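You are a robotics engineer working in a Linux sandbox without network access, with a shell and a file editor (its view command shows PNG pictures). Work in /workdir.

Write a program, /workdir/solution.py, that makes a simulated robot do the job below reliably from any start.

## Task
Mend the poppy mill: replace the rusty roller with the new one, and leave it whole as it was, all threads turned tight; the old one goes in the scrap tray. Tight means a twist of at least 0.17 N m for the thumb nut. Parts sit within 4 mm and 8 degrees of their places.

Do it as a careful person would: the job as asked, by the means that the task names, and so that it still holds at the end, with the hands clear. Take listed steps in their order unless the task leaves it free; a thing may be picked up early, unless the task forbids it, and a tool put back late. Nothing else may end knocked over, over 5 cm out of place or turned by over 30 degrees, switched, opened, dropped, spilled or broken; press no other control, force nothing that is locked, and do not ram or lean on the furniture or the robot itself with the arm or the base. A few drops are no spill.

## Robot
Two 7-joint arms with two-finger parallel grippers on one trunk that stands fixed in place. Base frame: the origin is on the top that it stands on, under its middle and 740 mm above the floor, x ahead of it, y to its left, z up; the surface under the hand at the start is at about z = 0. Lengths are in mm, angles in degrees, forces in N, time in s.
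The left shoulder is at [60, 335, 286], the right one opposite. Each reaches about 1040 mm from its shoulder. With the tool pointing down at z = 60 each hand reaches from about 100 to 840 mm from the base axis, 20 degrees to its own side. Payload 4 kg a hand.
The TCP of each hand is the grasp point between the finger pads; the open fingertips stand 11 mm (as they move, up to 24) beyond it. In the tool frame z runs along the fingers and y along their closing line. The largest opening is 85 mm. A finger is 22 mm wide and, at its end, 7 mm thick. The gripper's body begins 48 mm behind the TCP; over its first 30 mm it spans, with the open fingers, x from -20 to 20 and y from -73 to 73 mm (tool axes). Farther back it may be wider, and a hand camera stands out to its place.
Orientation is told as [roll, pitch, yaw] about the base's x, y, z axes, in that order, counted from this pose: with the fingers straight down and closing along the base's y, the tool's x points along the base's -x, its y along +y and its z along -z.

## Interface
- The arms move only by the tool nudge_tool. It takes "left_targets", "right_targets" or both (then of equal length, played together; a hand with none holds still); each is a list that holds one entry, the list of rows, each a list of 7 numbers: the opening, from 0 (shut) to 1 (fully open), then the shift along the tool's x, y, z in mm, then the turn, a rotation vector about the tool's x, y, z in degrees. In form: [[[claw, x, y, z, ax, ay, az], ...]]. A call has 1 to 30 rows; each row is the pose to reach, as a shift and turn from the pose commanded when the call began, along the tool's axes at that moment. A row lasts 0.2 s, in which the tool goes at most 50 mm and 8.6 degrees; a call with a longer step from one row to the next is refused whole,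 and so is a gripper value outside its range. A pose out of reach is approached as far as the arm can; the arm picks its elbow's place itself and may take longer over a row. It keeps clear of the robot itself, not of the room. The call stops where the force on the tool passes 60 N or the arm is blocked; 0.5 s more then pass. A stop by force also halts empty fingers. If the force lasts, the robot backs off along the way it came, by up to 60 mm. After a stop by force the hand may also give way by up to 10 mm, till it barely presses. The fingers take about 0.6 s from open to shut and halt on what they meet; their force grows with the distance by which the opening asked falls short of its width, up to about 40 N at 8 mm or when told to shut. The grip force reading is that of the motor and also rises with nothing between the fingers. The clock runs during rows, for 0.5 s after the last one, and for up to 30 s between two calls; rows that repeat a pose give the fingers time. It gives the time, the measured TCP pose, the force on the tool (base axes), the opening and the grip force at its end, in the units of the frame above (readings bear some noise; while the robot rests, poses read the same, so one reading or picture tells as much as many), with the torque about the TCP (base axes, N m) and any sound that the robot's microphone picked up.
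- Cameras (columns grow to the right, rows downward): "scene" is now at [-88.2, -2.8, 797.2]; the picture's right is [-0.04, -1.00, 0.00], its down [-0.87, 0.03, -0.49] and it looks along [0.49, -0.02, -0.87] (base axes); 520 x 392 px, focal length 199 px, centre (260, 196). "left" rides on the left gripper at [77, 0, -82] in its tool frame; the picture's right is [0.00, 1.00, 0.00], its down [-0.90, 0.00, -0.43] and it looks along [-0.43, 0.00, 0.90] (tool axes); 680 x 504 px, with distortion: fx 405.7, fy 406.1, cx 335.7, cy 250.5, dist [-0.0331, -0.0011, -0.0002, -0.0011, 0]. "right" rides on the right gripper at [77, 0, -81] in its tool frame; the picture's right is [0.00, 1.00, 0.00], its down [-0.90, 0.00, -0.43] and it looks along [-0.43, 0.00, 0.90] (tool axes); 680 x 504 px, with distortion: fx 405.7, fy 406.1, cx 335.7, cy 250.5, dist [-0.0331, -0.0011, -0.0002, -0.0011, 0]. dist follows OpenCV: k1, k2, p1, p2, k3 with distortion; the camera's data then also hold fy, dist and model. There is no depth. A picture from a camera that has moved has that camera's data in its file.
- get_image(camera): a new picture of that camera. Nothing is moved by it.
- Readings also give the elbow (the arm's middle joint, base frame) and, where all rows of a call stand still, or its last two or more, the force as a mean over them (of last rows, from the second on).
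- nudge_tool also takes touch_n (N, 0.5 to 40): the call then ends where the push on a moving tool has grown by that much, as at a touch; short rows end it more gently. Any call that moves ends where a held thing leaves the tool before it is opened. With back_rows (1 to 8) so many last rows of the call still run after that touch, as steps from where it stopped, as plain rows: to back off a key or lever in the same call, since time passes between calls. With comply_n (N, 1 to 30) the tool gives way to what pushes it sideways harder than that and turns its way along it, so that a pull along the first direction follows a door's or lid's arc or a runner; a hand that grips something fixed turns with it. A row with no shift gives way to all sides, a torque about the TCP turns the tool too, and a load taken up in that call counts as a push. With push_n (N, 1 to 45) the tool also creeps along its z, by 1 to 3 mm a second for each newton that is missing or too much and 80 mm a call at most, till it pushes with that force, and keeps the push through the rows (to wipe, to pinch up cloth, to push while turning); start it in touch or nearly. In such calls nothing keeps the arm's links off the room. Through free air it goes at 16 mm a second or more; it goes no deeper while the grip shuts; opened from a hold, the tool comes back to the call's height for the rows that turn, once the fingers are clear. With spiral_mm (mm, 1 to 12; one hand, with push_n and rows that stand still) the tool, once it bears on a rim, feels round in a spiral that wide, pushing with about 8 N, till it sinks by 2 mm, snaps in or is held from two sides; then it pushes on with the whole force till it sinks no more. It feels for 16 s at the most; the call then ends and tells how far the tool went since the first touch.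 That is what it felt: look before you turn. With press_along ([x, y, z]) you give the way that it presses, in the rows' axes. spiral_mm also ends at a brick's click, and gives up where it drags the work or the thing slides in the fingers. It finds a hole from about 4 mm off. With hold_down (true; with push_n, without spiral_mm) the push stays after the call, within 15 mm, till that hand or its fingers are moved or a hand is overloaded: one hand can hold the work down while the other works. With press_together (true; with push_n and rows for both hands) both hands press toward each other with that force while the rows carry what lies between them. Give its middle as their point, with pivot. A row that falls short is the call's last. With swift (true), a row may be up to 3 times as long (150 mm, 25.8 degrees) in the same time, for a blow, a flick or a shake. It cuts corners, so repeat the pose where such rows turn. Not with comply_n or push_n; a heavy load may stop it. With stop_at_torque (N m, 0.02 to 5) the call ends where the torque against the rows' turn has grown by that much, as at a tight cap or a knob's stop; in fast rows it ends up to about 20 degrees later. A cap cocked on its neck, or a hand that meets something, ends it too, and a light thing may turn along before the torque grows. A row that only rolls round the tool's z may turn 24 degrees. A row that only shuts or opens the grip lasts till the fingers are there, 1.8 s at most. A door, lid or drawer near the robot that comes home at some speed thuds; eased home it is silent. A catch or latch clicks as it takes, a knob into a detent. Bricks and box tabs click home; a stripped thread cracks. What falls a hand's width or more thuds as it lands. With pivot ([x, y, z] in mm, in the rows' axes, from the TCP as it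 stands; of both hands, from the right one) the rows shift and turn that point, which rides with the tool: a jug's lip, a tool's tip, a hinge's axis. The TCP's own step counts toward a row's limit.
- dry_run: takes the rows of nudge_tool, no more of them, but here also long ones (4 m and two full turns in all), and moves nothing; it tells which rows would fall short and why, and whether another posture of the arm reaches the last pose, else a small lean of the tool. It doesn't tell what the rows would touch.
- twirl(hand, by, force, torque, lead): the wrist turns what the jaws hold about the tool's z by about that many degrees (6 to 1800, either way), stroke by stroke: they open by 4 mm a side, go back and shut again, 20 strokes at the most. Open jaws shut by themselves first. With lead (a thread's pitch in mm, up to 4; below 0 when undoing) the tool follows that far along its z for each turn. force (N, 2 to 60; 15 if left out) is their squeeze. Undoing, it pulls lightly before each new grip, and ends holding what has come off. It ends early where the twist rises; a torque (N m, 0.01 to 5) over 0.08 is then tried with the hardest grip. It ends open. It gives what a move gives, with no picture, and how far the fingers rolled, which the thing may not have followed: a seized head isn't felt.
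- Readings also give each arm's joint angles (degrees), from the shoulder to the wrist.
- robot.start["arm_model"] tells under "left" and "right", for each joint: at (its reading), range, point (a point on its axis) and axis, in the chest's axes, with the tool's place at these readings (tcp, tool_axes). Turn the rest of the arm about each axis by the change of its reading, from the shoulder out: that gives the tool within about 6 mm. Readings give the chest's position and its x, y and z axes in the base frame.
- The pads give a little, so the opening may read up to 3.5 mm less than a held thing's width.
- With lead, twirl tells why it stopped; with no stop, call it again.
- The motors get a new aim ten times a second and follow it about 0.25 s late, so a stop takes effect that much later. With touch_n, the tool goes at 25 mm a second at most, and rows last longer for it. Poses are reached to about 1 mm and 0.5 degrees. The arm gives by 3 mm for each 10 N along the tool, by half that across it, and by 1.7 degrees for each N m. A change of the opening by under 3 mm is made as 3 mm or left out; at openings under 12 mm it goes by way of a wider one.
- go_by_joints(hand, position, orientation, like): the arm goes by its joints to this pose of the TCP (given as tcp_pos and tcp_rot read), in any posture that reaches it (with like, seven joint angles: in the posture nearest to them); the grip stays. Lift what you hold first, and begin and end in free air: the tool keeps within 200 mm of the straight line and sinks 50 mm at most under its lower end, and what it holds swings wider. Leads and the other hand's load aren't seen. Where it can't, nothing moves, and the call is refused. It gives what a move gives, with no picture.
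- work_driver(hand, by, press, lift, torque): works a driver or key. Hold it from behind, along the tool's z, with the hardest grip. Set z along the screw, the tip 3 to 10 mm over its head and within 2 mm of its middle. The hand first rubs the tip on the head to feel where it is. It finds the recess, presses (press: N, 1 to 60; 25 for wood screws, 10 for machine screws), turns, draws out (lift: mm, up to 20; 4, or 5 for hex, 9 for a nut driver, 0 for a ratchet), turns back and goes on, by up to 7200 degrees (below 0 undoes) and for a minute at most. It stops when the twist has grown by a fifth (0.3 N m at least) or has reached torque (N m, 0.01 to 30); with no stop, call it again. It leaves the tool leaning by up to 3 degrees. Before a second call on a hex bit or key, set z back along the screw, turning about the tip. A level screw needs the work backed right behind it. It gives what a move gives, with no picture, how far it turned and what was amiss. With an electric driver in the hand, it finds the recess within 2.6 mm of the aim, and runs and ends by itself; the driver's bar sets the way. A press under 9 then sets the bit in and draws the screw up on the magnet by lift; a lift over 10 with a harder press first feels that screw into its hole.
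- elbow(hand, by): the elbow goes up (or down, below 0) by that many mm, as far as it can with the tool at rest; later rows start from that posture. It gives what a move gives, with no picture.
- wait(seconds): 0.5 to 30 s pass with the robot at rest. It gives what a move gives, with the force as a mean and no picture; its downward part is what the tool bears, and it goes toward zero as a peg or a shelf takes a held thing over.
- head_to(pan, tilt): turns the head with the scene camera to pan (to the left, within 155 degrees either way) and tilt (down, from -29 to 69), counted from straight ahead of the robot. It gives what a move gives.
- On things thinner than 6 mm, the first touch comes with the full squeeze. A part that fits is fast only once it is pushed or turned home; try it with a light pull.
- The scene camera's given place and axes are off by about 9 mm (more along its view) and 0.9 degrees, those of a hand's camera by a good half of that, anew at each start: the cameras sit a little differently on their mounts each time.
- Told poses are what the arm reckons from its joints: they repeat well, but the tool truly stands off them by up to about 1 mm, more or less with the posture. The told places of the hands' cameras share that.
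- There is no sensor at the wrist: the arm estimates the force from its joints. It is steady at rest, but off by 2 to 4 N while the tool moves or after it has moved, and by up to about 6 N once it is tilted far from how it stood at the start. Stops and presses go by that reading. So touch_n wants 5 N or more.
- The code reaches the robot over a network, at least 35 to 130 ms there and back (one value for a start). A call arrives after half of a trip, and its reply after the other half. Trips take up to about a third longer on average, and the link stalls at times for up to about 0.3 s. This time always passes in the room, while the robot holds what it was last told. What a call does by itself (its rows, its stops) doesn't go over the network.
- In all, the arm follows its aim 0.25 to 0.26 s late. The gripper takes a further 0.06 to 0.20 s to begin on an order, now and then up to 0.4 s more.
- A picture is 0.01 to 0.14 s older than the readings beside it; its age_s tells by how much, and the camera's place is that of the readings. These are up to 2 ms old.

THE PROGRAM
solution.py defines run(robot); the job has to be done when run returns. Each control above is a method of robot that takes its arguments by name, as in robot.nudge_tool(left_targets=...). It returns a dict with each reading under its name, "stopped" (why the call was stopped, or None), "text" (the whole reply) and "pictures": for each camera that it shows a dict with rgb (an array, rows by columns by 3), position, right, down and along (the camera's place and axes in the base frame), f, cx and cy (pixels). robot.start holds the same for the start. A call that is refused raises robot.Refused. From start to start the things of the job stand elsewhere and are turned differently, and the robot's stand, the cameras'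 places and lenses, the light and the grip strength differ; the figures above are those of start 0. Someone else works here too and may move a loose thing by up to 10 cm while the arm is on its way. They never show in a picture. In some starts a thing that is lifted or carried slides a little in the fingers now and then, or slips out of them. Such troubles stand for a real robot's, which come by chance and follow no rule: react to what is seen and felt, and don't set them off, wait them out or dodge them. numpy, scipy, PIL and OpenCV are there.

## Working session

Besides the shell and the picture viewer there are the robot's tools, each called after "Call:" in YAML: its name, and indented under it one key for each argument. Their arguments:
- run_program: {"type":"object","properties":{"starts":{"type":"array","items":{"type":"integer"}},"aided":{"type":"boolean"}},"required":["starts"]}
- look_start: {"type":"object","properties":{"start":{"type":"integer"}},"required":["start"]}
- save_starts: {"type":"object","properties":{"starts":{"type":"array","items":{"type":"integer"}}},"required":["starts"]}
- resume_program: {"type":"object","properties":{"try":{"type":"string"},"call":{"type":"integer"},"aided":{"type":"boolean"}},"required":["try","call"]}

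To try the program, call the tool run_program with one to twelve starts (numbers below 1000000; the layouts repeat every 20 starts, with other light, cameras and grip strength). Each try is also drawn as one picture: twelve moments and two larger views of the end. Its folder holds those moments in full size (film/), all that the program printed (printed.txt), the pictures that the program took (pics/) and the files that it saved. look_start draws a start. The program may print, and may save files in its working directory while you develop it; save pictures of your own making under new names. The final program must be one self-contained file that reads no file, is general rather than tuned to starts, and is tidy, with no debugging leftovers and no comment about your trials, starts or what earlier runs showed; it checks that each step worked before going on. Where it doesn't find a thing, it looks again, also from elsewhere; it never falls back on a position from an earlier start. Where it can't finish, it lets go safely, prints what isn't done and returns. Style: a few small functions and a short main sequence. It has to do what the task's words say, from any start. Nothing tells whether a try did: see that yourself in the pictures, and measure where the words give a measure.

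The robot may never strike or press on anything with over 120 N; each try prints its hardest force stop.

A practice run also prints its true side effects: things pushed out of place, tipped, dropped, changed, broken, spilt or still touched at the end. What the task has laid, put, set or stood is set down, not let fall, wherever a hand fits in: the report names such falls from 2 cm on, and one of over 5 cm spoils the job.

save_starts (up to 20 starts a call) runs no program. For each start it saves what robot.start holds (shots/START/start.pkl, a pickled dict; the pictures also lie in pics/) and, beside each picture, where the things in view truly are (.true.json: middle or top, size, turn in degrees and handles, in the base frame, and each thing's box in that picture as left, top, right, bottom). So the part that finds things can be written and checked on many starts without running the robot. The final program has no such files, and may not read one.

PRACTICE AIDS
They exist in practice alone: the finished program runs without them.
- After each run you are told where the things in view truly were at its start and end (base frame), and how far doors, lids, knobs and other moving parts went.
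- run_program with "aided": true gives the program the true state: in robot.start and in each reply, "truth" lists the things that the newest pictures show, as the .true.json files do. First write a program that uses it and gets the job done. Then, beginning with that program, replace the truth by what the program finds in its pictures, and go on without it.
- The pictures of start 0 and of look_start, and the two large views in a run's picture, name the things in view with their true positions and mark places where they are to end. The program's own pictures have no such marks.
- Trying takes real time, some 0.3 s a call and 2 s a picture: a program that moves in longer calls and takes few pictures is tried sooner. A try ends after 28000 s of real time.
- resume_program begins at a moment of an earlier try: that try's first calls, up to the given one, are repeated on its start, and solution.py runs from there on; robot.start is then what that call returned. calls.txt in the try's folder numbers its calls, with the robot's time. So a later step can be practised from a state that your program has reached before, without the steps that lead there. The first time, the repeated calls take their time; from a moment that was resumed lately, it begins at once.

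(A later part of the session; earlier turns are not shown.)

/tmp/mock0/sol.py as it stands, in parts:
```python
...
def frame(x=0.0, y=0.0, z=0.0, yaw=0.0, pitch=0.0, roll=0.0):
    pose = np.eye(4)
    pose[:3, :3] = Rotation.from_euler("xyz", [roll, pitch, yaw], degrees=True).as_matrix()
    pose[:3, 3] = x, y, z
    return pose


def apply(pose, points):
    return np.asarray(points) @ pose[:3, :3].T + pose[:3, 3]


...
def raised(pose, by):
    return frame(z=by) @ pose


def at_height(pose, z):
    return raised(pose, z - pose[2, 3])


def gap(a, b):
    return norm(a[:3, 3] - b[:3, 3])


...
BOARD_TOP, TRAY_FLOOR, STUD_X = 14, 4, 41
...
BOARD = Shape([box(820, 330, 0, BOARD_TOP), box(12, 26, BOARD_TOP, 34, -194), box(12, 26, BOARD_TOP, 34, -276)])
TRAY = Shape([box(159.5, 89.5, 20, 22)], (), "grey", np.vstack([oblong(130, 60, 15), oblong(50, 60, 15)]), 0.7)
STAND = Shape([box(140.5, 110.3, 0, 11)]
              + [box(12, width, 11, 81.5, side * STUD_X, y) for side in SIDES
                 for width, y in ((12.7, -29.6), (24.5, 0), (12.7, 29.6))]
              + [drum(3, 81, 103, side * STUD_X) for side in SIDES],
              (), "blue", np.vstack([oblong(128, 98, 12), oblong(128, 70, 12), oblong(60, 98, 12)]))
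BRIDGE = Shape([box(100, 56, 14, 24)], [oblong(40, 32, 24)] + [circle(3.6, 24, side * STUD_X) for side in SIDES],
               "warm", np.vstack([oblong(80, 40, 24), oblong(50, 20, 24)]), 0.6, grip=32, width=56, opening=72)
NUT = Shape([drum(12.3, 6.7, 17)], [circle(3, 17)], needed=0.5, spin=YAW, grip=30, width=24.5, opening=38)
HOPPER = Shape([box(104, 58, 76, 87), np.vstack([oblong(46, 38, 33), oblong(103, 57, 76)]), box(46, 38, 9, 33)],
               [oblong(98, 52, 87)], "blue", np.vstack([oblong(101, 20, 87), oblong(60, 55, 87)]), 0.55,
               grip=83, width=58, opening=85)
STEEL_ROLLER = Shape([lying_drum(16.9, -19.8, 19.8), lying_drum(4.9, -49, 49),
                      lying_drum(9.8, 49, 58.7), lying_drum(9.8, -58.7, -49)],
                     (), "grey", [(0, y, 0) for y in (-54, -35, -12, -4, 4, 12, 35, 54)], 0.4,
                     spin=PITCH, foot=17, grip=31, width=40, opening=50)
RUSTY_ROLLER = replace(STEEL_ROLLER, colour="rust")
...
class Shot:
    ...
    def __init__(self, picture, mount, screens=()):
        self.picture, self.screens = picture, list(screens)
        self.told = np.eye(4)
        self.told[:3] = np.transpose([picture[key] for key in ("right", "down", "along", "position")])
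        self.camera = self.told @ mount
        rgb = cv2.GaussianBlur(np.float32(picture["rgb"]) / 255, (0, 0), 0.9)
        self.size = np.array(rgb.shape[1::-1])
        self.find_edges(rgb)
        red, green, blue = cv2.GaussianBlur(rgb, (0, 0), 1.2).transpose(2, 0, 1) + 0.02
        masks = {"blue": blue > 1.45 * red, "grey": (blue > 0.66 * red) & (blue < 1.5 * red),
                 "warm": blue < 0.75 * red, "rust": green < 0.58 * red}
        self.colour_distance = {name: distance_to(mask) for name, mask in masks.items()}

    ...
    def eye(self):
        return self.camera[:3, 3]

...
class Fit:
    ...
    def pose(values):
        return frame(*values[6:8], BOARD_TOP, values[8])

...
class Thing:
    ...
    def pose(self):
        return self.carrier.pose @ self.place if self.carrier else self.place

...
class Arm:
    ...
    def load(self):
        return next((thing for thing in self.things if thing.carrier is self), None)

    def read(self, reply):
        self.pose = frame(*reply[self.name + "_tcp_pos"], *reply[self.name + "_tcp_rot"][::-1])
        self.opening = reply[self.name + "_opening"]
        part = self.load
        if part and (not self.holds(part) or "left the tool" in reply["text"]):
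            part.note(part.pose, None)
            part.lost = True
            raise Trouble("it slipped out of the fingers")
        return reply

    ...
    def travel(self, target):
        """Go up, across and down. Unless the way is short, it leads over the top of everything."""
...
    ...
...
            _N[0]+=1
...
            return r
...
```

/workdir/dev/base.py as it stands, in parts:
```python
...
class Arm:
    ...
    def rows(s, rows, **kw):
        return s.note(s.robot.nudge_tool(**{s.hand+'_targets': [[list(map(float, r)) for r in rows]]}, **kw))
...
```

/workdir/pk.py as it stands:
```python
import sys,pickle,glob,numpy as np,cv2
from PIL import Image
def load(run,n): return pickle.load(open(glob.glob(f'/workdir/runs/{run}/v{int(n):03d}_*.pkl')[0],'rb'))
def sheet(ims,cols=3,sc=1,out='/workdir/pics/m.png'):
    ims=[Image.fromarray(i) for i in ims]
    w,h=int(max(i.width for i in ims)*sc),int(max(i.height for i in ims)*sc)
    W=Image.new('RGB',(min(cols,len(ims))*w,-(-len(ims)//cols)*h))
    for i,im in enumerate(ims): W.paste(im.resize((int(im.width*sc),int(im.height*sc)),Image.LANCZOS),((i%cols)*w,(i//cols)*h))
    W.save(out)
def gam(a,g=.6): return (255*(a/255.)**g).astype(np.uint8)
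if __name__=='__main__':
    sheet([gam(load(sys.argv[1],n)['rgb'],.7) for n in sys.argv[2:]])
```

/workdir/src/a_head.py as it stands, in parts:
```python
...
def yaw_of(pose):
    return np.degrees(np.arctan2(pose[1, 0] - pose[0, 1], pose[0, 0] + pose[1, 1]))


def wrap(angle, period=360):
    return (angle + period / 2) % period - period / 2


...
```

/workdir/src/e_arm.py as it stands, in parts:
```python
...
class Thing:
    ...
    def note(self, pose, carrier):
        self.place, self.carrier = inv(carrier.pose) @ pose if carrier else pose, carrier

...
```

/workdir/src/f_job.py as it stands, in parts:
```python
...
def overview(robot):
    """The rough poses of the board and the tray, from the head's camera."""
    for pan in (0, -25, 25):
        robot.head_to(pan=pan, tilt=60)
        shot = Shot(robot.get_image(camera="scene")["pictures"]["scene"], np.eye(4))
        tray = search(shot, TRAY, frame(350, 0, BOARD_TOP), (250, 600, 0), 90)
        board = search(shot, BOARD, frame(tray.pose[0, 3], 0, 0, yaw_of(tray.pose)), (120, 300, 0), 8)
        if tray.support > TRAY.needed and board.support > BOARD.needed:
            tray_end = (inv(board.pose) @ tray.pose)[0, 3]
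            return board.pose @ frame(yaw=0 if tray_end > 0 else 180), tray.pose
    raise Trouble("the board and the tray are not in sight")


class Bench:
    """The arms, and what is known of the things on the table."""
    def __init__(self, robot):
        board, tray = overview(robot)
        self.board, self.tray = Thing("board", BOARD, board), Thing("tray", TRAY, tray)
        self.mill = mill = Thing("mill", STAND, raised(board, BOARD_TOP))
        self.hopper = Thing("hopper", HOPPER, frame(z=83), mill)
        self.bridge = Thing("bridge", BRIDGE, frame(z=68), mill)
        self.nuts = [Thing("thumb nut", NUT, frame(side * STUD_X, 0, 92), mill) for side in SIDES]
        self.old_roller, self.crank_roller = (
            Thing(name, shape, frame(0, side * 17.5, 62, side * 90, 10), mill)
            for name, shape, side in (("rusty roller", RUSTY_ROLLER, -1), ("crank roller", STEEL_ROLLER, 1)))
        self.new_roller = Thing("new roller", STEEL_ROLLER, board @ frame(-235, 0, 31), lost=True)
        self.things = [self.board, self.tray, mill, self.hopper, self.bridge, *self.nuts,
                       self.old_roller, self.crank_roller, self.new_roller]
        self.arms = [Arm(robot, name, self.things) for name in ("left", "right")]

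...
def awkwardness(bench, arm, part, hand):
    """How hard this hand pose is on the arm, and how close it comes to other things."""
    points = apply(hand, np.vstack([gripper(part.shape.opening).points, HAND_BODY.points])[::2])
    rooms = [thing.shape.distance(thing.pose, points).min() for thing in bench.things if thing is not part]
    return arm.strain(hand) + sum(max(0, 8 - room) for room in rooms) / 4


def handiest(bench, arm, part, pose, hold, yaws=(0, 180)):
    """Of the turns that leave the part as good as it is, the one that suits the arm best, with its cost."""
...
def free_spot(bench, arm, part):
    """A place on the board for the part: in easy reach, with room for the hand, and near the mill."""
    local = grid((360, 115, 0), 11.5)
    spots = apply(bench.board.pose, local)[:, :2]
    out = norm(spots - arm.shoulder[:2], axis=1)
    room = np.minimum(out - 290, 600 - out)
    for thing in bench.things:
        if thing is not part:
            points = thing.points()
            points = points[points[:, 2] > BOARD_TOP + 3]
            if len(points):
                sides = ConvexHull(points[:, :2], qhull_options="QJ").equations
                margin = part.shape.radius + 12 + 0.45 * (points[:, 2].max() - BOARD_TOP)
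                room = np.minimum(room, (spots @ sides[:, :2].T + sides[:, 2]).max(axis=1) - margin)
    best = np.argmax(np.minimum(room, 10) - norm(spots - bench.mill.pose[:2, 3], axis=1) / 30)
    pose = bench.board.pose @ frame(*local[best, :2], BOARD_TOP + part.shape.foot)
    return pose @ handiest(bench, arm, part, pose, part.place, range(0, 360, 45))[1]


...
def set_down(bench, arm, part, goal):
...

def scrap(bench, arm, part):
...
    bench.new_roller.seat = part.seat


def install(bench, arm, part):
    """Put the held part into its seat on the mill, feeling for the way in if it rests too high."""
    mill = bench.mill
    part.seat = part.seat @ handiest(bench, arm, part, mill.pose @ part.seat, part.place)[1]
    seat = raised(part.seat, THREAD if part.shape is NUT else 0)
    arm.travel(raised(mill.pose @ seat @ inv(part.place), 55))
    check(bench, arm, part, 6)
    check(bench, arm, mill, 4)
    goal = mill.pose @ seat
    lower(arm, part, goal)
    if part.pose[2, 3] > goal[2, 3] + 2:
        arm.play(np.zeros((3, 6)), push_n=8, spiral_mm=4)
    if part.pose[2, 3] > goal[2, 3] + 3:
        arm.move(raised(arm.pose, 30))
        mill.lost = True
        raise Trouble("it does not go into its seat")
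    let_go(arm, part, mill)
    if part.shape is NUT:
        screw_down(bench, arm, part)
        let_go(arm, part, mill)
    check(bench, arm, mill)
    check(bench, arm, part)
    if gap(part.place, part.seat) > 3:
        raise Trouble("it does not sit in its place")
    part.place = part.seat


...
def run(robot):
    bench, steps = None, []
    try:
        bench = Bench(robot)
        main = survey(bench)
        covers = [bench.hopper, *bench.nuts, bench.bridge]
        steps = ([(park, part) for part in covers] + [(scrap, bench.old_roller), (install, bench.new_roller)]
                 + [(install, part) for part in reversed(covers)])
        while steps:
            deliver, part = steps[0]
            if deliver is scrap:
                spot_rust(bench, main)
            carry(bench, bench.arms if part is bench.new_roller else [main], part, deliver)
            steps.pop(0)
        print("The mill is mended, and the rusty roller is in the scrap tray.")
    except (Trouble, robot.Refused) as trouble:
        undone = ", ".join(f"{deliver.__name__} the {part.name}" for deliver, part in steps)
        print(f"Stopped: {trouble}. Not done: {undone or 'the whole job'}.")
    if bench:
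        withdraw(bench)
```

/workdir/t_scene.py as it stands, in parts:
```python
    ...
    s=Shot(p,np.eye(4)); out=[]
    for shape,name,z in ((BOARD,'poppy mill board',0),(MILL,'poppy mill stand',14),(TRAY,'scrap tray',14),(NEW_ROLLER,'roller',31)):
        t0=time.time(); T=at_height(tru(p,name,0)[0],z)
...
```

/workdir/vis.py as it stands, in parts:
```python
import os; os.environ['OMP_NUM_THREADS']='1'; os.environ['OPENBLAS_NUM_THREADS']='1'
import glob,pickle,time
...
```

```bash
cd /workdir; python3 - <<'E'
s=open('src/f_job.py').read()
a=s.index("def scrap("); b=s.index("def install(")
s=s[:a]+'''def scrap(bench, arm, part):
    place = frame(z=TRAY_FLOOR + part.shape.foot, yaw=90)
    place = place @ handiest(bench, arm, part, bench.tray.pose @ place, part.place)[1]
    arm.travel(raised(bench.tray.pose @ place @ inv(part.place), 80))
    check(bench, arm, bench.tray)
    set_down(bench, arm, part, bench.tray.pose @ place)
    bench.new_roller.seat = part.seat


'''+s[b:]
open('src/f_job.py','w').write(s)
E
cat > dev/trace.py <<'E'


# ================= dev trace =================
import time as _time, pickle as _pickle, traceback as _tb
_LOG=open('log.txt','w'); _T0=_time.time(); _N=[0,0]; _LIMIT=3300; _real_print=print; _B=[None]
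def _log(*a): _real_print(*a,file=_LOG,flush=True)
def print(*a): _log('PRINT',*a); _real_print(*a)
def _f(v,n=1): return ' '.join(('%.*f'%(n,x)) for x in np.ravel(v))
def _six(T): return np.r_[T[:3,3],Rotation.from_matrix(T[:3,:3]).as_euler('xyz',degrees=True)[::-1]]
class _Robot:
    def __init__(s,r): s.r=r; s.start=r.start; s.Refused=r.Refused; s.truth=None
    def __getattr__(s,name):
        def call(**kw):
            if _time.time()-_T0>_LIMIT: raise SystemExit('real time budget')
            _N[0]+=1
            try: r=getattr(s.r,name)(**kw)
            except s.Refused as e: _log('#%d REFUSED'%_N[0],name,e); raise
            if name=='get_image': s.truth=r.get('truth'); return r
            h=kw.get('hand') or ('left' if 'left_targets' in kw else 'right'); rows=kw.get(h+'_targets')
            what=name[:5] if not rows else 'n%d[%s]%s'%(len(rows[0]),_f(rows[0][-1]),''.join(k[0] for k in kw if 'targets' not in k))
            extra=[l[:110] for l in r['text'].split('\n') if not l.startswith(('left_','right_','chest','head','time_s','truth')) and 'joints allow' not in l]
            _log('#%d t%.0f'%(_N[0],r['time_s']),h[0],what,'>',_f(r[h+'_tcp_pos']),'|',_f(r[h+'_tcp_rot']),'o',r[h+'_opening'],'F',_f(r[h+'_wrist_force'],0),'J',_f(r[h+'_joint angles'],0),*extra)
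            return r
        return call
_look=Arm.look
def _look2(self,hidden=()):
    shot=_look(self,hidden); _N[1]+=1
    _pickle.dump(dict(shot.picture,rgb=cv2.imencode('.jpg',shot.picture['rgb'][...,::-1],[1,97,7,0x111111])[1],mount=self.mount,hand=self.pose,opening=self.opening,truth=self.robot.truth,name=self.name,
        things=[(t.name,t.pose,t in hidden,t.lost,t.carrier and t.carrier.name) for t in self.things]),open('s%03d.pkl'%_N[1],'wb'))
    return shot
Arm.look=_look2
_TN={'mill':('poppy mill stand',51.7),'bridge':('bearing bridge',12),'thumb nut':('thumb nut',8.6),'hopper':('poppy hopper',43.7),'new roller':('roller',0),'rusty roller':('rusty roller',0),'tray':('scrap tray',11)}
_LAST=[None]; _first=first_best
def first_best(fits,margin):
    b=_first(fits,margin)
    if margin==0.1: _LAST[0]='/'.join('%.2f%s'%(f.support,'*'*(f is b)) for f in fits); _LAST.append(_LAST[0])
    return b
def _seen(fn):
    def g(bench,arm,thing,*a):
        before=thing.pose; del _LAST[1:]; t0=_time.process_time()
        try: return fn(bench,arm,thing,*a)
        finally:
            n,dz=_TN[thing.name]; c=apply(thing.pose,(0,0,dz)); T=[t for t in arm.robot.truth or [] if t['name']==n and 'centre' in t]
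            e=min(((c-t['centre'])@arm.pose[:3,:3] for t in T),key=norm,default=None)
            _log('  ',fn.__name__.upper(),thing.name,'s%d'%_N[1],*_LAST[1:],'at',_f(_six(thing.pose)),'moved',_f(_six(inv(before)@thing.pose)[:4]),'' if e is None else 'ERR '+_f(e),'cpu%.1f'%(_time.process_time()-t0))
    return g
check=_seen(check); find=_seen(find)
def _stage(fn):
    def g(bench,arm,*a):
        _log('==',fn.__name__,*[x.name for x in a if hasattr(x,'name')],'rt%d'%(_time.time()-_T0))
        _pickle.dump(dict(call=_N[0],things=[(t.place,t.seat,t.turns,t.lost,t.carrier and t.carrier.name) for t in bench.things],arms=[(x.mount,x.asked) for x in bench.arms]),open('state%04d.pkl'%_N[0],'wb'))
        r=fn(bench,arm,*a)
        if fn.__name__=='calibrate': _log('   MOUNT',_f(_six(arm.mount),2),'mill',_f(_six(bench.mill.pose)))
        return r
    g.__name__=fn.__name__; return g
calibrate,pick,park,scrap,install,screw_down=map(_stage,(calibrate,pick,park,scrap,install,screw_down))
_run=run
def run(robot):
    try: _run(_Robot(robot))
    except BaseException: print(_tb.format_exc()[-900:])
    _log('END rt%d cpu%d'%(_time.time()-_T0,_time.process_time()))
E
cat > dev/mock.py <<'E'
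"""offline logic test: python3 dev/mock.py START [fault seed]"""
import os,sys; os.environ['OMP_NUM_THREADS']='1'; os.environ['OPENBLAS_NUM_THREADS']='1'
import glob,json,pickle
n=int(sys.argv[1]); os.makedirs(f'/tmp/mock{n}',exist_ok=True); os.chdir(f'/tmp/mock{n}')
src=''.join(open(f).read() for f in sorted(glob.glob('/workdir/src/[a-f]_*.py')))+open('/workdir/dev/trace.py').read(); open('sol.py','w').write(src)
exec(compile(src,'sol.py','exec')); cv2.setNumThreads(1)
rng=np.random.default_rng(int(sys.argv[2]) if len(sys.argv)>2 else 0); FAULT=len(sys.argv)>2
st=pickle.load(open(f'/workdir/shots/{n}/start.pkl','rb')); TR={t['name']:t for t in json.load(open(f'/workdir/shots/{n}/pics/000_scene.true.json'))['things'] if 'centre' in t}
def P(name,z,a=0): return frame(*TR[name]['centre'][:2],z,TR[name]['yaw']+a)
S=P('poppy mill stand',14)
W=[['board',BOARD,P('poppy mill board',0),(205,140,70),0],['scrap tray',TRAY,P('scrap tray',14),(120,125,130),11],['poppy mill stand',STAND,S,(30,50,120),51.7],['bearing bridge',BRIDGE,S@frame(z=68),(170,110,50),12],
 ['poppy hopper',HOPPER,S@frame(z=83),(30,40,170),43.7],['thumb nut',NUT,S@frame(41,0,92),(130,100,20),8.6],['thumb nut',NUT,S@frame(-41,0,92),(130,100,20),8.6],['rusty roller',RUSTY_ROLLER,S@frame(0,-17.5,62,90),(110,45,20),0],
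 ['crank',STEEL_ROLLER,S@frame(0,17.5,62,90),(170,170,170),0],['roller',STEEL_ROLLER,P('roller',31,90),(170,170,170),0]]
def render(pic,C):
    pic=dict(pic,right=C[:3,0],down=C[:3,1],along=C[:3,2],position=C[:3,3]); h,w=pic['rgb'].shape[:2]; pic.pop('dist',0); pic.pop('fy',0)
    im=np.zeros((h,w,3),np.float32)+(215,195,130); zb=np.full((h,w),1e9); X,Y=np.meshgrid((np.arange(w)-pic['cx'])/pic['f'],(np.arange(h)-pic['cy'])/pic['f'])
    def pr(q): return q[:,:2]/np.maximum(q[:,2:],5)*pic['f']+(pic['cx'],pic['cy'])
    for name,sh,T,col,_ in W:
        L=inv(C)@T
        for sol,pl in list(zip(sh.solids,sh.planes))+[(np.vstack([q+(0,0,.05),q-(0,0,1)]),None) for q in sh.holes]:
            k=1 if pl is not None else .4
            if pl is None: pl=np.unique(ConvexHull(sol).equations.round(5),axis=0)
            px=pr(apply(L,sol)); a=np.clip(px.min(0)-1,0,(w,h)).astype(int); b=np.clip(px.max(0)+2,0,(w,h)).astype(int); sl=np.s_[a[1]:b[1],a[0]:b[0]]
            if (b-a).min()<1: continue
            N=pl[:,:3]@L[:3,:3].T; d=pl[:,3]-N@L[:3,3]; s=X[sl][...,None]*N[:,0]+Y[sl][...,None]*N[:,1]+N[:,2]+1e-9; t=-d/s
            tin=np.where(s<0,t,0); z=tin.max(2); hit=(z<np.where(s>0,t,1e9).min(2))&(z<zb[sl])&(z>0)
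            shade=(.65+(pl[:,:3]@T[:3,:3].T)@(.15,.1,.35))[tin.argmax(2)]*k
            zb[sl][hit]=z[hit]; im[sl][hit]=shade[hit][:,None]*col
    pic['rgb']=np.uint8(np.clip(cv2.GaussianBlur(im,(0,0),.7)+rng.normal(0,2,im.shape),0,255)); return pic
def floor(w):
    p=apply(inv(W[2][2]),w[2][:3,3]); sh=w[1]
    if abs(p[0])<50 and abs(p[1])<30:
        seats={NUT:(41,0,112),BRIDGE:(0,0,82),HOPPER:(0,0,97)}.get(sh,(0,17.5,76))
        return seats[2]+(0 if norm(abs(p[:2])-seats[:2])<1.2 else 6)
    p=apply(inv(W[1][2]),w[2][:3,3]); return 14+sh.foot+4*(abs(p[0])<74 and abs(p[1])<39)
class Mock:
    class Refused(Exception): pass
    def __init__(s):
        s.start=st; s.t=0; s.H={h:frame(*st[h+'_tcp_pos'],*st[h+'_tcp_rot'][::-1]) for h in ('left','right')}; s.o={h:85 for h in s.H}; s.held={h:None for h in s.H}; s.thread={5:2190,6:2190}
        s.C={h:np.vstack([np.transpose([p[k] for k in ('right','down','along','position')]),[0,0,0,1]]) for h,p in st['pictures'].items()}
        for h in s.H: s.C[h]=inv(s.H[h])@s.C[h]
        s.E={h:frame(*rng.normal(0,(3,3,7,.2,.3,.3))) for h in s.C}
    def reply(s,stopped=None,text=''):
        r=dict(stopped=stopped,text=text+(stopped or ''),time_s=s.t)
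        for h,H in s.H.items(): r.update({h+'_tcp_pos':H[:3,3].round(1),h+'_tcp_rot':_six(H)[3:][::-1].round(1),h+'_opening':s.o[h],h+'_wrist_force':[0],h+'_joint angles':[norm(apply(H,(0,0,310))-(60,335 if h=='left' else -335,286))]})
        return r
    def head_to(s,**k): return s.reply()
    def wait(s,**k): return s.reply()
    def get_image(s,camera):
        C=s.H.get(camera,np.eye(4))@s.C[camera]; p=render(st['pictures'][camera],C@s.E[camera]); p.update(right=C[:3,0],down=C[:3,1],along=C[:3,2],position=C[:3,3])
        return dict(pictures={camera:p},truth=[dict(name=w[0],centre=apply(w[2],(0,0,w[4]))) for w in W])
    def put(s,h,H):
        i=s.held[h]
        if i is not None: W[i][2]=H@inv(s.H[h])@W[i][2]
        s.H[h]=H
    def go_by_joints(s,hand,position,orientation,like): s.put(hand,frame(*position,*orientation[::-1])); s.t+=4; return s.reply()
    def claw(s,h,o):
        i=s.held[h]
        if i is not None:
            if o>W[i][1].width:
                s.held[h]=None; s.o[h]=o
                if s.thread.get(i,0)<=0:
                    if W[i][2][2,3]-floor(W[i])>4: _log('FALL',W[i][0],W[i][2][2,3]-floor(W[i]))
                    W[i][2]=at_height(W[i][2],floor(W[i]))
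            return
        for i,w in enumerate(W):
            if w[1].grip and o<w[1].width<s.o[h] and norm((inv(s.H[h])@w[2])[:3,3]+(0,0,w[1].grip))<9: s.held[h]=i; s.o[h]=w[1].width; return
        s.o[h]=o
    def screw(s,i,a):
        s.thread[i]=float(np.clip(s.thread[i]+a,0,2190)); W[i][2]=at_height(W[i][2],112-s.thread[i]/365)
    def nudge_tool(s,touch_n=None,push_n=None,spiral_mm=None,**kw):
        (k,(rows,)),=[x for x in kw.items() if 'targets' in x[0]]; h=k[:-8]; rows=np.array(rows); assert len(rows)<=30
        d=np.diff(np.vstack([np.zeros(6),rows[:,1:]]),axis=0); assert norm(d[:,:3],axis=1).max()<=50 and norm(d[:,3:],axis=1).max()<=(8.6 if abs(d[:,3:5]).max()>0 else 24),d
        s.t+=.5+.2*len(rows); s.claw(h,rows[0,0]*85); r=rows[-1,1:]*(-1,1,-1,-1,1,-1); D=np.eye(4); D[:3,3]=r[:3]; D[:3,:3]=Rotation.from_rotvec(r[3:],degrees=True).as_matrix(); H=s.H[h]@D; i=s.held[h]
        if i in s.thread and floor(W[i])==112 and W[i][2][2,3]<113 and (abs(r[5])>20 or s.thread[i]>0):
            if abs(r[5])>20: s.screw(i,-r[5]); s.H[h]=H
            return s.reply('touch' if touch_n else None)
        s.put(h,H)
        if FAULT and i is None and r[2]<-15 and rng.random()<.04:
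            w=min([w for w in W[3:] if w[2][2,3]<33],key=lambda w:gap(w[2],H),default=None)
            if w: w[2]=frame(*rng.uniform(-40,40,2))@w[2]@frame(yaw=rng.uniform(-30,30)); _log('FAULT moved',w[0])
        if i is not None:
            w=W[i]
            if spiral_mm:
                p=apply(inv(W[2][2]),w[2][:3,3]); q=np.sign(p[:2])*{NUT:(41,0),BRIDGE:(0,0),HOPPER:(0,0)}.get(w[1],(0,17.5)); s.put(h,frame(*W[2][2][:2,:2]@(q-p[:2]),-20)@H)
            if w[2][2,3]<floor(w)-.3 and (r[2]<0 or spiral_mm): s.put(h,raised(s.H[h],floor(w)-w[2][2,3])); return s.reply('touch')
            if FAULT and r[2]>20 and rng.random()<.1:
                s.held[h]=None; s.o[h]=0; w[2]=at_height(w[2],floor(w)); _log('FAULT slip',w[0])
                if floor(w)<40: w[2]=frame(*rng.uniform(-15,15,2))@w[2]
                return s.reply('the held thing left the tool')
        return s.reply()
    def twirl(s,hand,by,**k):
        s.claw(hand,0); i=s.held[hand]
        if i is None: return s.reply(text='hold nothing')
        s.screw(i,by); s.claw(hand,37); s.t+=50; return s.reply(text='stopped: the twist at the wrist rose to the torque asked for'*(s.thread[i]>=2190))
run(Mock())
_real_print(n,'END',[(w[0][-6:],_f(_six(inv(W[2][2])@w[2])[:4],0)) for w in W[3:] if w[0] not in('crank','rusty roller')],'rusty',_f(_six(inv(W[1][2])@W[7][2])[:4],0))
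E
time (python3 dev/mock.py 0 & python3 dev/mock.py 18; wait); grep -v "^#" /tmp/mock0/log.txt | cut -c1-190 | head -60
```

```text
The mill is mended, and the rusty roller is in the scrap tray.
18 END [('bridge', '0 0 68 0'), ('hopper', '0 0 83 0'), ('mb nut', '41 0 92 -115'), ('mb nut', '-41 0 92 -129'), ('roller', '-0 -17 62 -90')] rusty -0 0 21 90
The mill is mended, and the rusty roller is in the scrap tray.
0 END [('bridge', '0 -0 68 -0'), ('hopper', '-0 -0 83 -0'), ('mb nut', '41 -0 92 -101'), ('mb nut', '-41 0 92 -103'), ('roller', '-0 -17 62 90')] rusty -0 0 21 90
== calibrate rt1
   FIND mill s1 0.63/0.84*/0.84 at 297.4 28.9 6.0 -111.1 0.0 0.0 moved -43.3 1.5 -8.0 -21.1 ERR 3.9 7.8 -8.0 cpu3.8
   MOUNT -6.94 -0.65 -8.78 -0.15 -0.17 -0.10 mill 306.0 30.0 14.0 -111.0 0.0 0.0
   FIND new roller s6 0.83*/0.83/0.83 at 374.0 234.0 31.0 -11.0 0.0 0.0 moved -13.4 78.0 0.0 79.0 ERR -0.0 -0.0 0.0 cpu1.1
== calibrate rt11
   FIND mill s7 0.59/0.85*/0.84 at 303.6 32.1 8.2 -111.2 0.0 0.0 moved -1.1 -2.9 -5.8 -0.3 ERR -0.4 -3.1 -5.8 cpu3.6
   MOUNT 3.95 2.78 -5.00 -0.24 -0.19 -0.01 mill 306.0 30.0 14.0 -111.0 0.0 0.0
   FIND tray s12 1.00*/1.00/1.00 at 303.1 -277.0 14.0 90.0 0.0 0.0 moved 2.9 -3.2 0.0 0.1 ERR -0.1 0.0 0.0 cpu1.0
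== pick hopper rt21
   CHECK mill s14 0.86* at 306.0 30.0 14.0 -111.0 0.0 0.0 moved -0.0 0.0 0.0 0.0 ERR -0.0 0.0 0.0 cpu0.8
   CHECK hopper s15 0.99*/0.99/0.99 at 306.0 30.0 97.0 -111.0 0.0 0.0 moved 0.0 -0.0 0.0 -0.0 ERR 0.0 0.0 0.0 cpu0.5
   CHECK hopper s16 1.00*/1.00/1.00 at 306.0 30.0 97.0 -111.0 0.0 0.0 moved -0.0 0.0 0.0 0.0 ERR -0.0 0.0 0.0 cpu0.5
== park hopper rt22
   CHECK hopper s17 1.00*/1.00/1.00 at 186.0 229.5 49.0 -90.0 0.0 0.0 moved 0.0 0.0 0.0 -0.0 ERR -0.0 0.0 0.0 cpu0.5
   CHECK hopper s18 0.99*/0.99/0.99 at 186.0 229.5 14.0 -90.0 0.0 0.0 moved 0.1 -0.0 0.0 0.0 ERR 0.0 0.0 0.0 cpu0.6
== pick thumb nut rt24
   CHECK mill s19 0.91* at 306.0 30.0 14.0 -111.0 0.0 0.0 moved -0.0 0.0 0.0 -0.0 ERR -0.0 0.0 -0.0 cpu0.6
   CHECK thumb nut s20 1.00*/1.00/1.00 at 291.3 -8.3 106.0 -111.0 0.0 0.0 moved 0.0 -0.0 0.0 0.0 ERR 0.0 0.0 0.0 cpu0.4
   CHECK thumb nut s21 1.00*/1.00/1.00 at 291.3 -8.3 106.0 -111.0 0.0 0.0 moved 0.0 -0.0 0.0 -0.0 ERR 0.0 0.0 0.0 cpu0.4
== park thumb nut rt25
   CHECK thumb nut s22 1.00*/1.00/1.00 at 186.1 102.9 48.9 -90.0 0.0 0.0 moved 0.2 -0.0 0.0 0.0 ERR 0.2 0.0 -0.3 cpu0.4
   CHECK thumb nut s23 1.00*/1.00/1.00 at 186.1 103.1 13.7 -90.1 0.0 0.0 moved -0.1 -0.0 0.0 -0.0 ERR 0.1 0.0 -0.3 cpu0.4
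== pick thumb nut rt26
   CHECK mill s24 0.83* at 306.0 30.0 14.0 -111.0 0.0 0.0 moved 0.1 -0.0 0.0 -0.0 ERR 0.0 -0.0 -0.0 cpu0.7
   CHECK thumb nut s25 0.97*/0.97/0.97 at 320.7 68.3 106.0 -111.0 0.0 0.0 moved -0.0 0.0 0.0 -0.0 ERR 0.0 0.0 0.0 cpu0.4
   CHECK thumb nut s26 0.97*/0.97/0.97 at 320.7 68.2 106.0 -111.0 0.0 0.0 moved 0.0 -0.0 0.0 -0.0 ERR 0.0 0.0 0.0 cpu0.4
== park thumb nut rt28
   CHECK thumb nut s27 1.00*/1.00/1.00 at 415.9 -69.5 48.9 -150.0 0.0 0.0 moved 0.2 0.1 0.0 0.0 ERR 0.2 0.0 -0.3 cpu0.4
   CHECK thumb nut s28 1.00*/1.00/1.00 at 416.0 -69.3 13.7 -150.1 0.0 0.0 moved -0.1 -0.1 0.0 0.0 ERR 0.1 0.0 -0.3 cpu0.4
== pick bridge rt29
   CHECK mill s29 0.87* at 306.0 30.0 14.0 -111.0 0.0 0.0 moved -0.0 0.0 0.0 0.0 ERR 0.0 0.0 -0.0 cpu0.7
   CHECK bridge s30 0.98*/0.98/0.98 at 306.0 30.0 82.0 -111.0 0.0 0.0 moved 0.0 -0.0 0.0 -0.0 ERR 0.0 -0.0 -0.0 cpu0.5
   CHECK bridge s31 0.98*/0.97/0.97 at 306.0 30.0 82.0 -111.0 0.0 0.0 moved -0.1 0.0 0.0 0.0 ERR -0.0 0.0 -0.0 cpu0.5
== park bridge rt31
   CHECK bridge s32 0.99*/0.99/0.99 at 415.9 -150.0 49.0 -135.0 0.0 0.0 moved -0.0 -0.0 0.0 0.0 ERR -0.0 0.0 -0.0 cpu0.6
   CHECK bridge s33 1.00*/1.00/1.00 at 415.9 -150.0 14.0 -135.0 0.0 0.0 moved 0.0 0.0 0.0 0.0 ERR -0.0 0.0 -0.0 cpu0.6
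== pick rusty roller rt32
   CHECK mill s35 0.81* at 306.0 30.0 14.0 -111.0 0.0 0.0 moved -0.0 0.0 0.0 -0.0 ERR -0.0 0.0 -0.0 cpu0.7
   CHECK rusty roller s36 0.91*/0.92/0.92 at 289.7 36.2 76.0 159.1 10.0 0.0 moved -0.1 0.0 -0.0 0.1 ERR -0.1 0.0 -0.0 cpu0.5
   CHECK rusty roller s37 0.56*/0.60/0.60 at 289.7 36.2 76.0 159.0 10.0 -0.0 moved 0.0 0.0 -0.0 -0.1 ERR -0.0 0.0 -0.0 cpu0.5
== scrap rusty roller rt34
   CHECK tray s38 1.00* at 303.1 -277.0 14.0 90.0 0.0 0.0 moved -0.0 -0.0 0.0 0.0 ERR -0.1 0.0 0.0 cpu0.4
   CHECK rusty roller s39 0.97*/0.97/0.97 at 303.0 -277.0 69.9 180.0 0.0 0.0 moved 0.2 0.0 0.0 -0.0 ERR 0.2 0.0 -0.0 cpu0.5
   CHECK rusty roller s40 0.56*/0.56/0.57 at 303.4 -276.9 35.0 179.8 0.0 0.0 moved -0.4 -0.1 0.0 -0.2 ERR -0.1 0.0 0.0 cpu0.7
== pick new roller rt36
   CHECK new roller s41 0.92*/0.92/0.92 at 374.0 234.0 31.0 169.0 0.0 0.0 moved -0.0 0.0 0.0 0.0 ERR -0.0 0.0 0.0 cpu0.5
   CHECK new roller s42 0.94*/0.94/0.94 at 373.9 234.0 31.0 169.1 0.0 0.0 moved 0.1 0.0 0.0 0.1 ERR 0.1 0.0 0.0 cpu0.5
== install new roller rt37
   CHECK new roller s43 0.96*/0.96/0.96 at 289.7 36.3 130.9 159.0 10.0 -0.0 moved 0.0 -0.0 0.0 -0.0 ERR 0.1 0.0 -0.0 cpu0.6
   CHECK mill s44 0.83* at 306.0 30.0 14.0 -111.0 0.0 0.0 moved 0.0 -0.0 0.0 0.0 ERR -0.0 0.0 -0.0 cpu0.5
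   CHECK mill s45 0.81* at 306.0 30.0 14.0 -111.0 0.0 0.0 moved 0.0 0.0 0.0 -0.0 ERR -0.0 0.0 -0.0 cpu0.7
   CHECK new roller s46 0.90*/0.91/0.91 at 289.7 36.2 76.0 159.0 10.0 -0.0 moved -0.1 -0.0 -0.0 -0.0 ERR 0.1 0.0 -0.0 cpu0.5
== pick bridge rt39
   CHECK bridge s47 1.00*/1.00/0.99 at 416.0 -150.0 14.0 -134.9 0.0 0.0 moved -0.0 0.0 0.0 0.0 ERR -0.0 0.0 -0.0 cpu0.6
   CHECK bridge s48 1.00*/1.00/1.00 at 416.0 -150.0 14.0 -134.9 0.0 0.0 moved -0.0 -0.0 0.0 -0.0 ERR -0.0 0.0 -0.0 cpu0.5
== install bridge rt40
   CHECK bridge s49 1.00*/1.00/1.00 at 306.0 30.0 137.0 -111.0 0.0 0.0 moved 0.0 0.0 0.0 -0.0 ERR -0.0 0.0 0.0 cpu0.5
   CHECK mill s50 0.83* at 306.0 30.0 14.0 -111.0 0.0 0.0 moved -0.0 0.0 0.0 -0.0 ERR 0.0 0.0 -0.0 cpu0.4
   CHECK mill s51 0.87* at 306.0 30.0 14.0 -111.0 0.0 0.0 moved -0.0 -0.0 0.0 -0.0 ERR -0.0 0.0 -0.0 cpu0.6
   CHECK bridge s52 0.98*/0.98/0.98 at 306.0 30.0 82.0 -111.0 0.0 0.0 moved -0.0 -0.0 0.0 -0.0 ERR -0.1 0.0 0.0 cpu0.6
real	0m56.852s
user	1m51.129s
sys	0m1.176s
```

```bash
cd /workdir; python3 - <<'E'
s=open('src/f_job.py').read()
s=s.replace('''    out = norm(spots - arm.shoulder[:2], axis=1)
    room = np.minimum(out - 290, 600 - out)
''','''    room = np.min([600 - norm(spots - arm.shoulder[:2], axis=1)]
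                  + [norm(spots - each.shoulder[:2], axis=1) - 285 for each in bench.arms], axis=0)
''')
open('src/f_job.py','w').write(s)
E
cat > t_park.py <<'E'
import os; os.environ['OMP_NUM_THREADS']='1'
import glob,json,pickle
for f in sorted(glob.glob('/workdir/src/[a-f]_*.py')): exec(open(f).read())
from pk import sheet
ims=[]; real=overview
for n in range(20):
    st=pickle.load(open(f'shots/{n}/start.pkl','rb')); TR={t['name']:t for t in json.load(open(f'shots/{n}/pics/000_scene.true.json'))['things'] if 'centre' in t}
    def P(name,z,a=0): return frame(*TR[name]['centre'][:2],z,TR[name]['yaw']+a)
    class R: start=st; head_to=lambda **k:0; get_image=lambda **k:st
    try: b,t=real(R); e='%d %d %d'%(gap(b,P('poppy mill board',0)),wrap(yaw_of(b)-TR['poppy mill board']['yaw']),gap(t,P('scrap tray',14)))
    except Trouble as x: e=str(x)
    overview=lambda r:(P('poppy mill board',0),P('scrap tray',14))
    B=Bench(R); B.mill.place=P('poppy mill stand',14); B.new_roller.place=P('roller',31,90); B.new_roller.lost=False; arm=B.arms[1]; out=[]; hands=[]
    for part in (B.hopper,*B.nuts,B.bridge):
        hold=frame(z=-part.shape.grip); c,t=handiest(B,arm,part,part.pose,hold); part.carrier=arm; part.place=hold; g=free_spot(B,arm,part); out.append('%.1f>%.1f'%(c,awkwardness(B,arm,part,g@inv(hold)))); part.note(g,None); hands.append(g@inv(hold))
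    hold=frame(z=-31)
    for a,part,pose in ((arm,B.old_roller,B.old_roller.pose),(arm,B.old_roller,B.tray.pose@frame(z=21,yaw=90)),*[(a,B.new_roller,B.new_roller.pose) for a in B.arms],(B.arms[0],B.old_roller,B.old_roller.pose)):
        c,t=handiest(B,a,part,pose,hold); out.append('%s%.1f/%d'%(a.name[0],c,np.degrees(np.arcsin(-t[2,0]))))
    print(n,e,*out)
    im=np.full((200,380,3),255,np.uint8); px=lambda p:np.int32(np.c_[560-p[:,1],600-p[:,0]]/3)
    for t in B.things:
        for sol in t.shape.solids: cv2.polylines(im,[cv2.convexHull(px(apply(t.pose,sol)))],True,{HOPPER:(0,0,255),NUT:(0,150,0),BRIDGE:(200,100,0)}.get(t.shape,(0,0,0)))
    for h in hands: cv2.polylines(im,[px(apply(h,[(0,0,0),(-100,0,0)]))],False,(255,0,0))
    ims.append(im)
sheet(ims,5)
E
python3 t_park.py
```

```text
0 12 1 9 0.0>0.0 0.4>0.4 0.4>0.4 0.0>0.0 r2.9/0 r1.6/0 l0.3/0 r2.6/0 l2.2/0
1 9 0 5 0.7>0.2 0.7>0.4 0.7>0.4 0.7>0.0 r2.1/0 r0.7/0 l0.6/0 r1.9/14 l3.1/0
2 9 -1 10 0.6>0.2 0.7>0.4 0.7>0.4 0.6>0.1 r2.1/0 r0.3/0 l0.2/0 r0.4/0 l2.9/0
3 11 0 15 0.5>0.1 0.7>0.6 0.7>0.4 0.5>0.2 r2.1/0 r0.3/0 l0.3/0 r4.4/0 l2.9/0
4 13 0 6 0.2>0.2 0.6>0.5 0.5>0.5 0.2>0.1 r2.4/0 r0.3/0 l0.5/0 r5.1/14 l2.3/0
5 9 0 6 0.3>0.1 0.7>0.4 0.6>0.5 0.3>0.1 r2.3/0 r0.8/0 l1.5/-14 r0.8/0 l2.4/0
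6 19 1 26 0.0>0.0 0.4>0.4 0.4>0.5 0.0>0.2 r2.8/0 r0.3/0 l1.1/0 r1.2/0 l2.3/0
7 13 0 9 0.0>0.0 0.4>0.4 0.4>0.5 0.0>0.1 r2.9/0 r0.3/0 l0.6/0 r1.9/14 l2.3/0
8 9 0 11 0.1>0.1 0.5>0.4 0.4>0.4 0.1>0.0 r2.7/0 r0.7/0 l0.0/0 r5.6/0 l2.2/0
9 27 0 24 0.1>0.2 0.5>0.4 0.5>0.5 0.1>0.0 r2.6/0 r0.3/0 l0.3/0 r1.0/0 l2.2/0
10 11 0 10 0.7>0.1 0.7>0.4 0.7>0.4 0.7>0.0 r2.0/0 r1.4/0 l0.6/0 r0.3/0 l2.9/0
11 22 0 21 0.9>0.2 0.7>0.4 0.7>0.4 0.9>0.1 r2.0/0 r1.8/0 l1.0/0 r1.9/14 l2.8/0
12 24 0 19 0.8>0.2 0.7>0.4 0.7>0.5 0.8>0.1 r2.0/0 r0.4/0 l0.1/0 r4.4/14 l2.7/0
13 19 0 17 0.3>0.2 0.7>0.4 0.6>0.6 0.3>0.0 r2.3/0 r0.5/0 l0.4/0 r10.5/0 l2.9/0
14 16 0 14 0.8>0.0 0.7>0.5 0.7>0.4 0.8>0.2 r2.0/0 r1.4/0 l0.8/0 r1.2/0 l3.0/0
15 209 0 14 0.0>0.0 0.4>0.5 0.4>0.5 0.0>0.0 r3.0/0 r0.4/0 l0.3/0 r5.7/14 l2.3/0
16 15 0 11 0.1>0.3 0.4>0.4 0.4>0.4 0.1>0.1 r2.8/0 r0.3/0 l0.3/0 r0.9/0 l2.3/0
17 8 0 11 1.0>0.1 0.7>0.4 0.7>0.7 1.0>0.0 r2.8/0 r0.3/0 l0.5/0 r0.5/0 l3.0/0
18 24 0 29 0.9>0.1 0.7>0.4 0.7>0.5 0.9>0.2 r2.0/0 r2.5/-14 l1.2/0 r0.5/0 l3.1/0
19 24 0 23 0.7>0.1 0.7>0.4 0.7>0.4 0.7>0.0 r2.0/0 r0.3/0 l0.0/0 r2.5/0 l2.9/0
```

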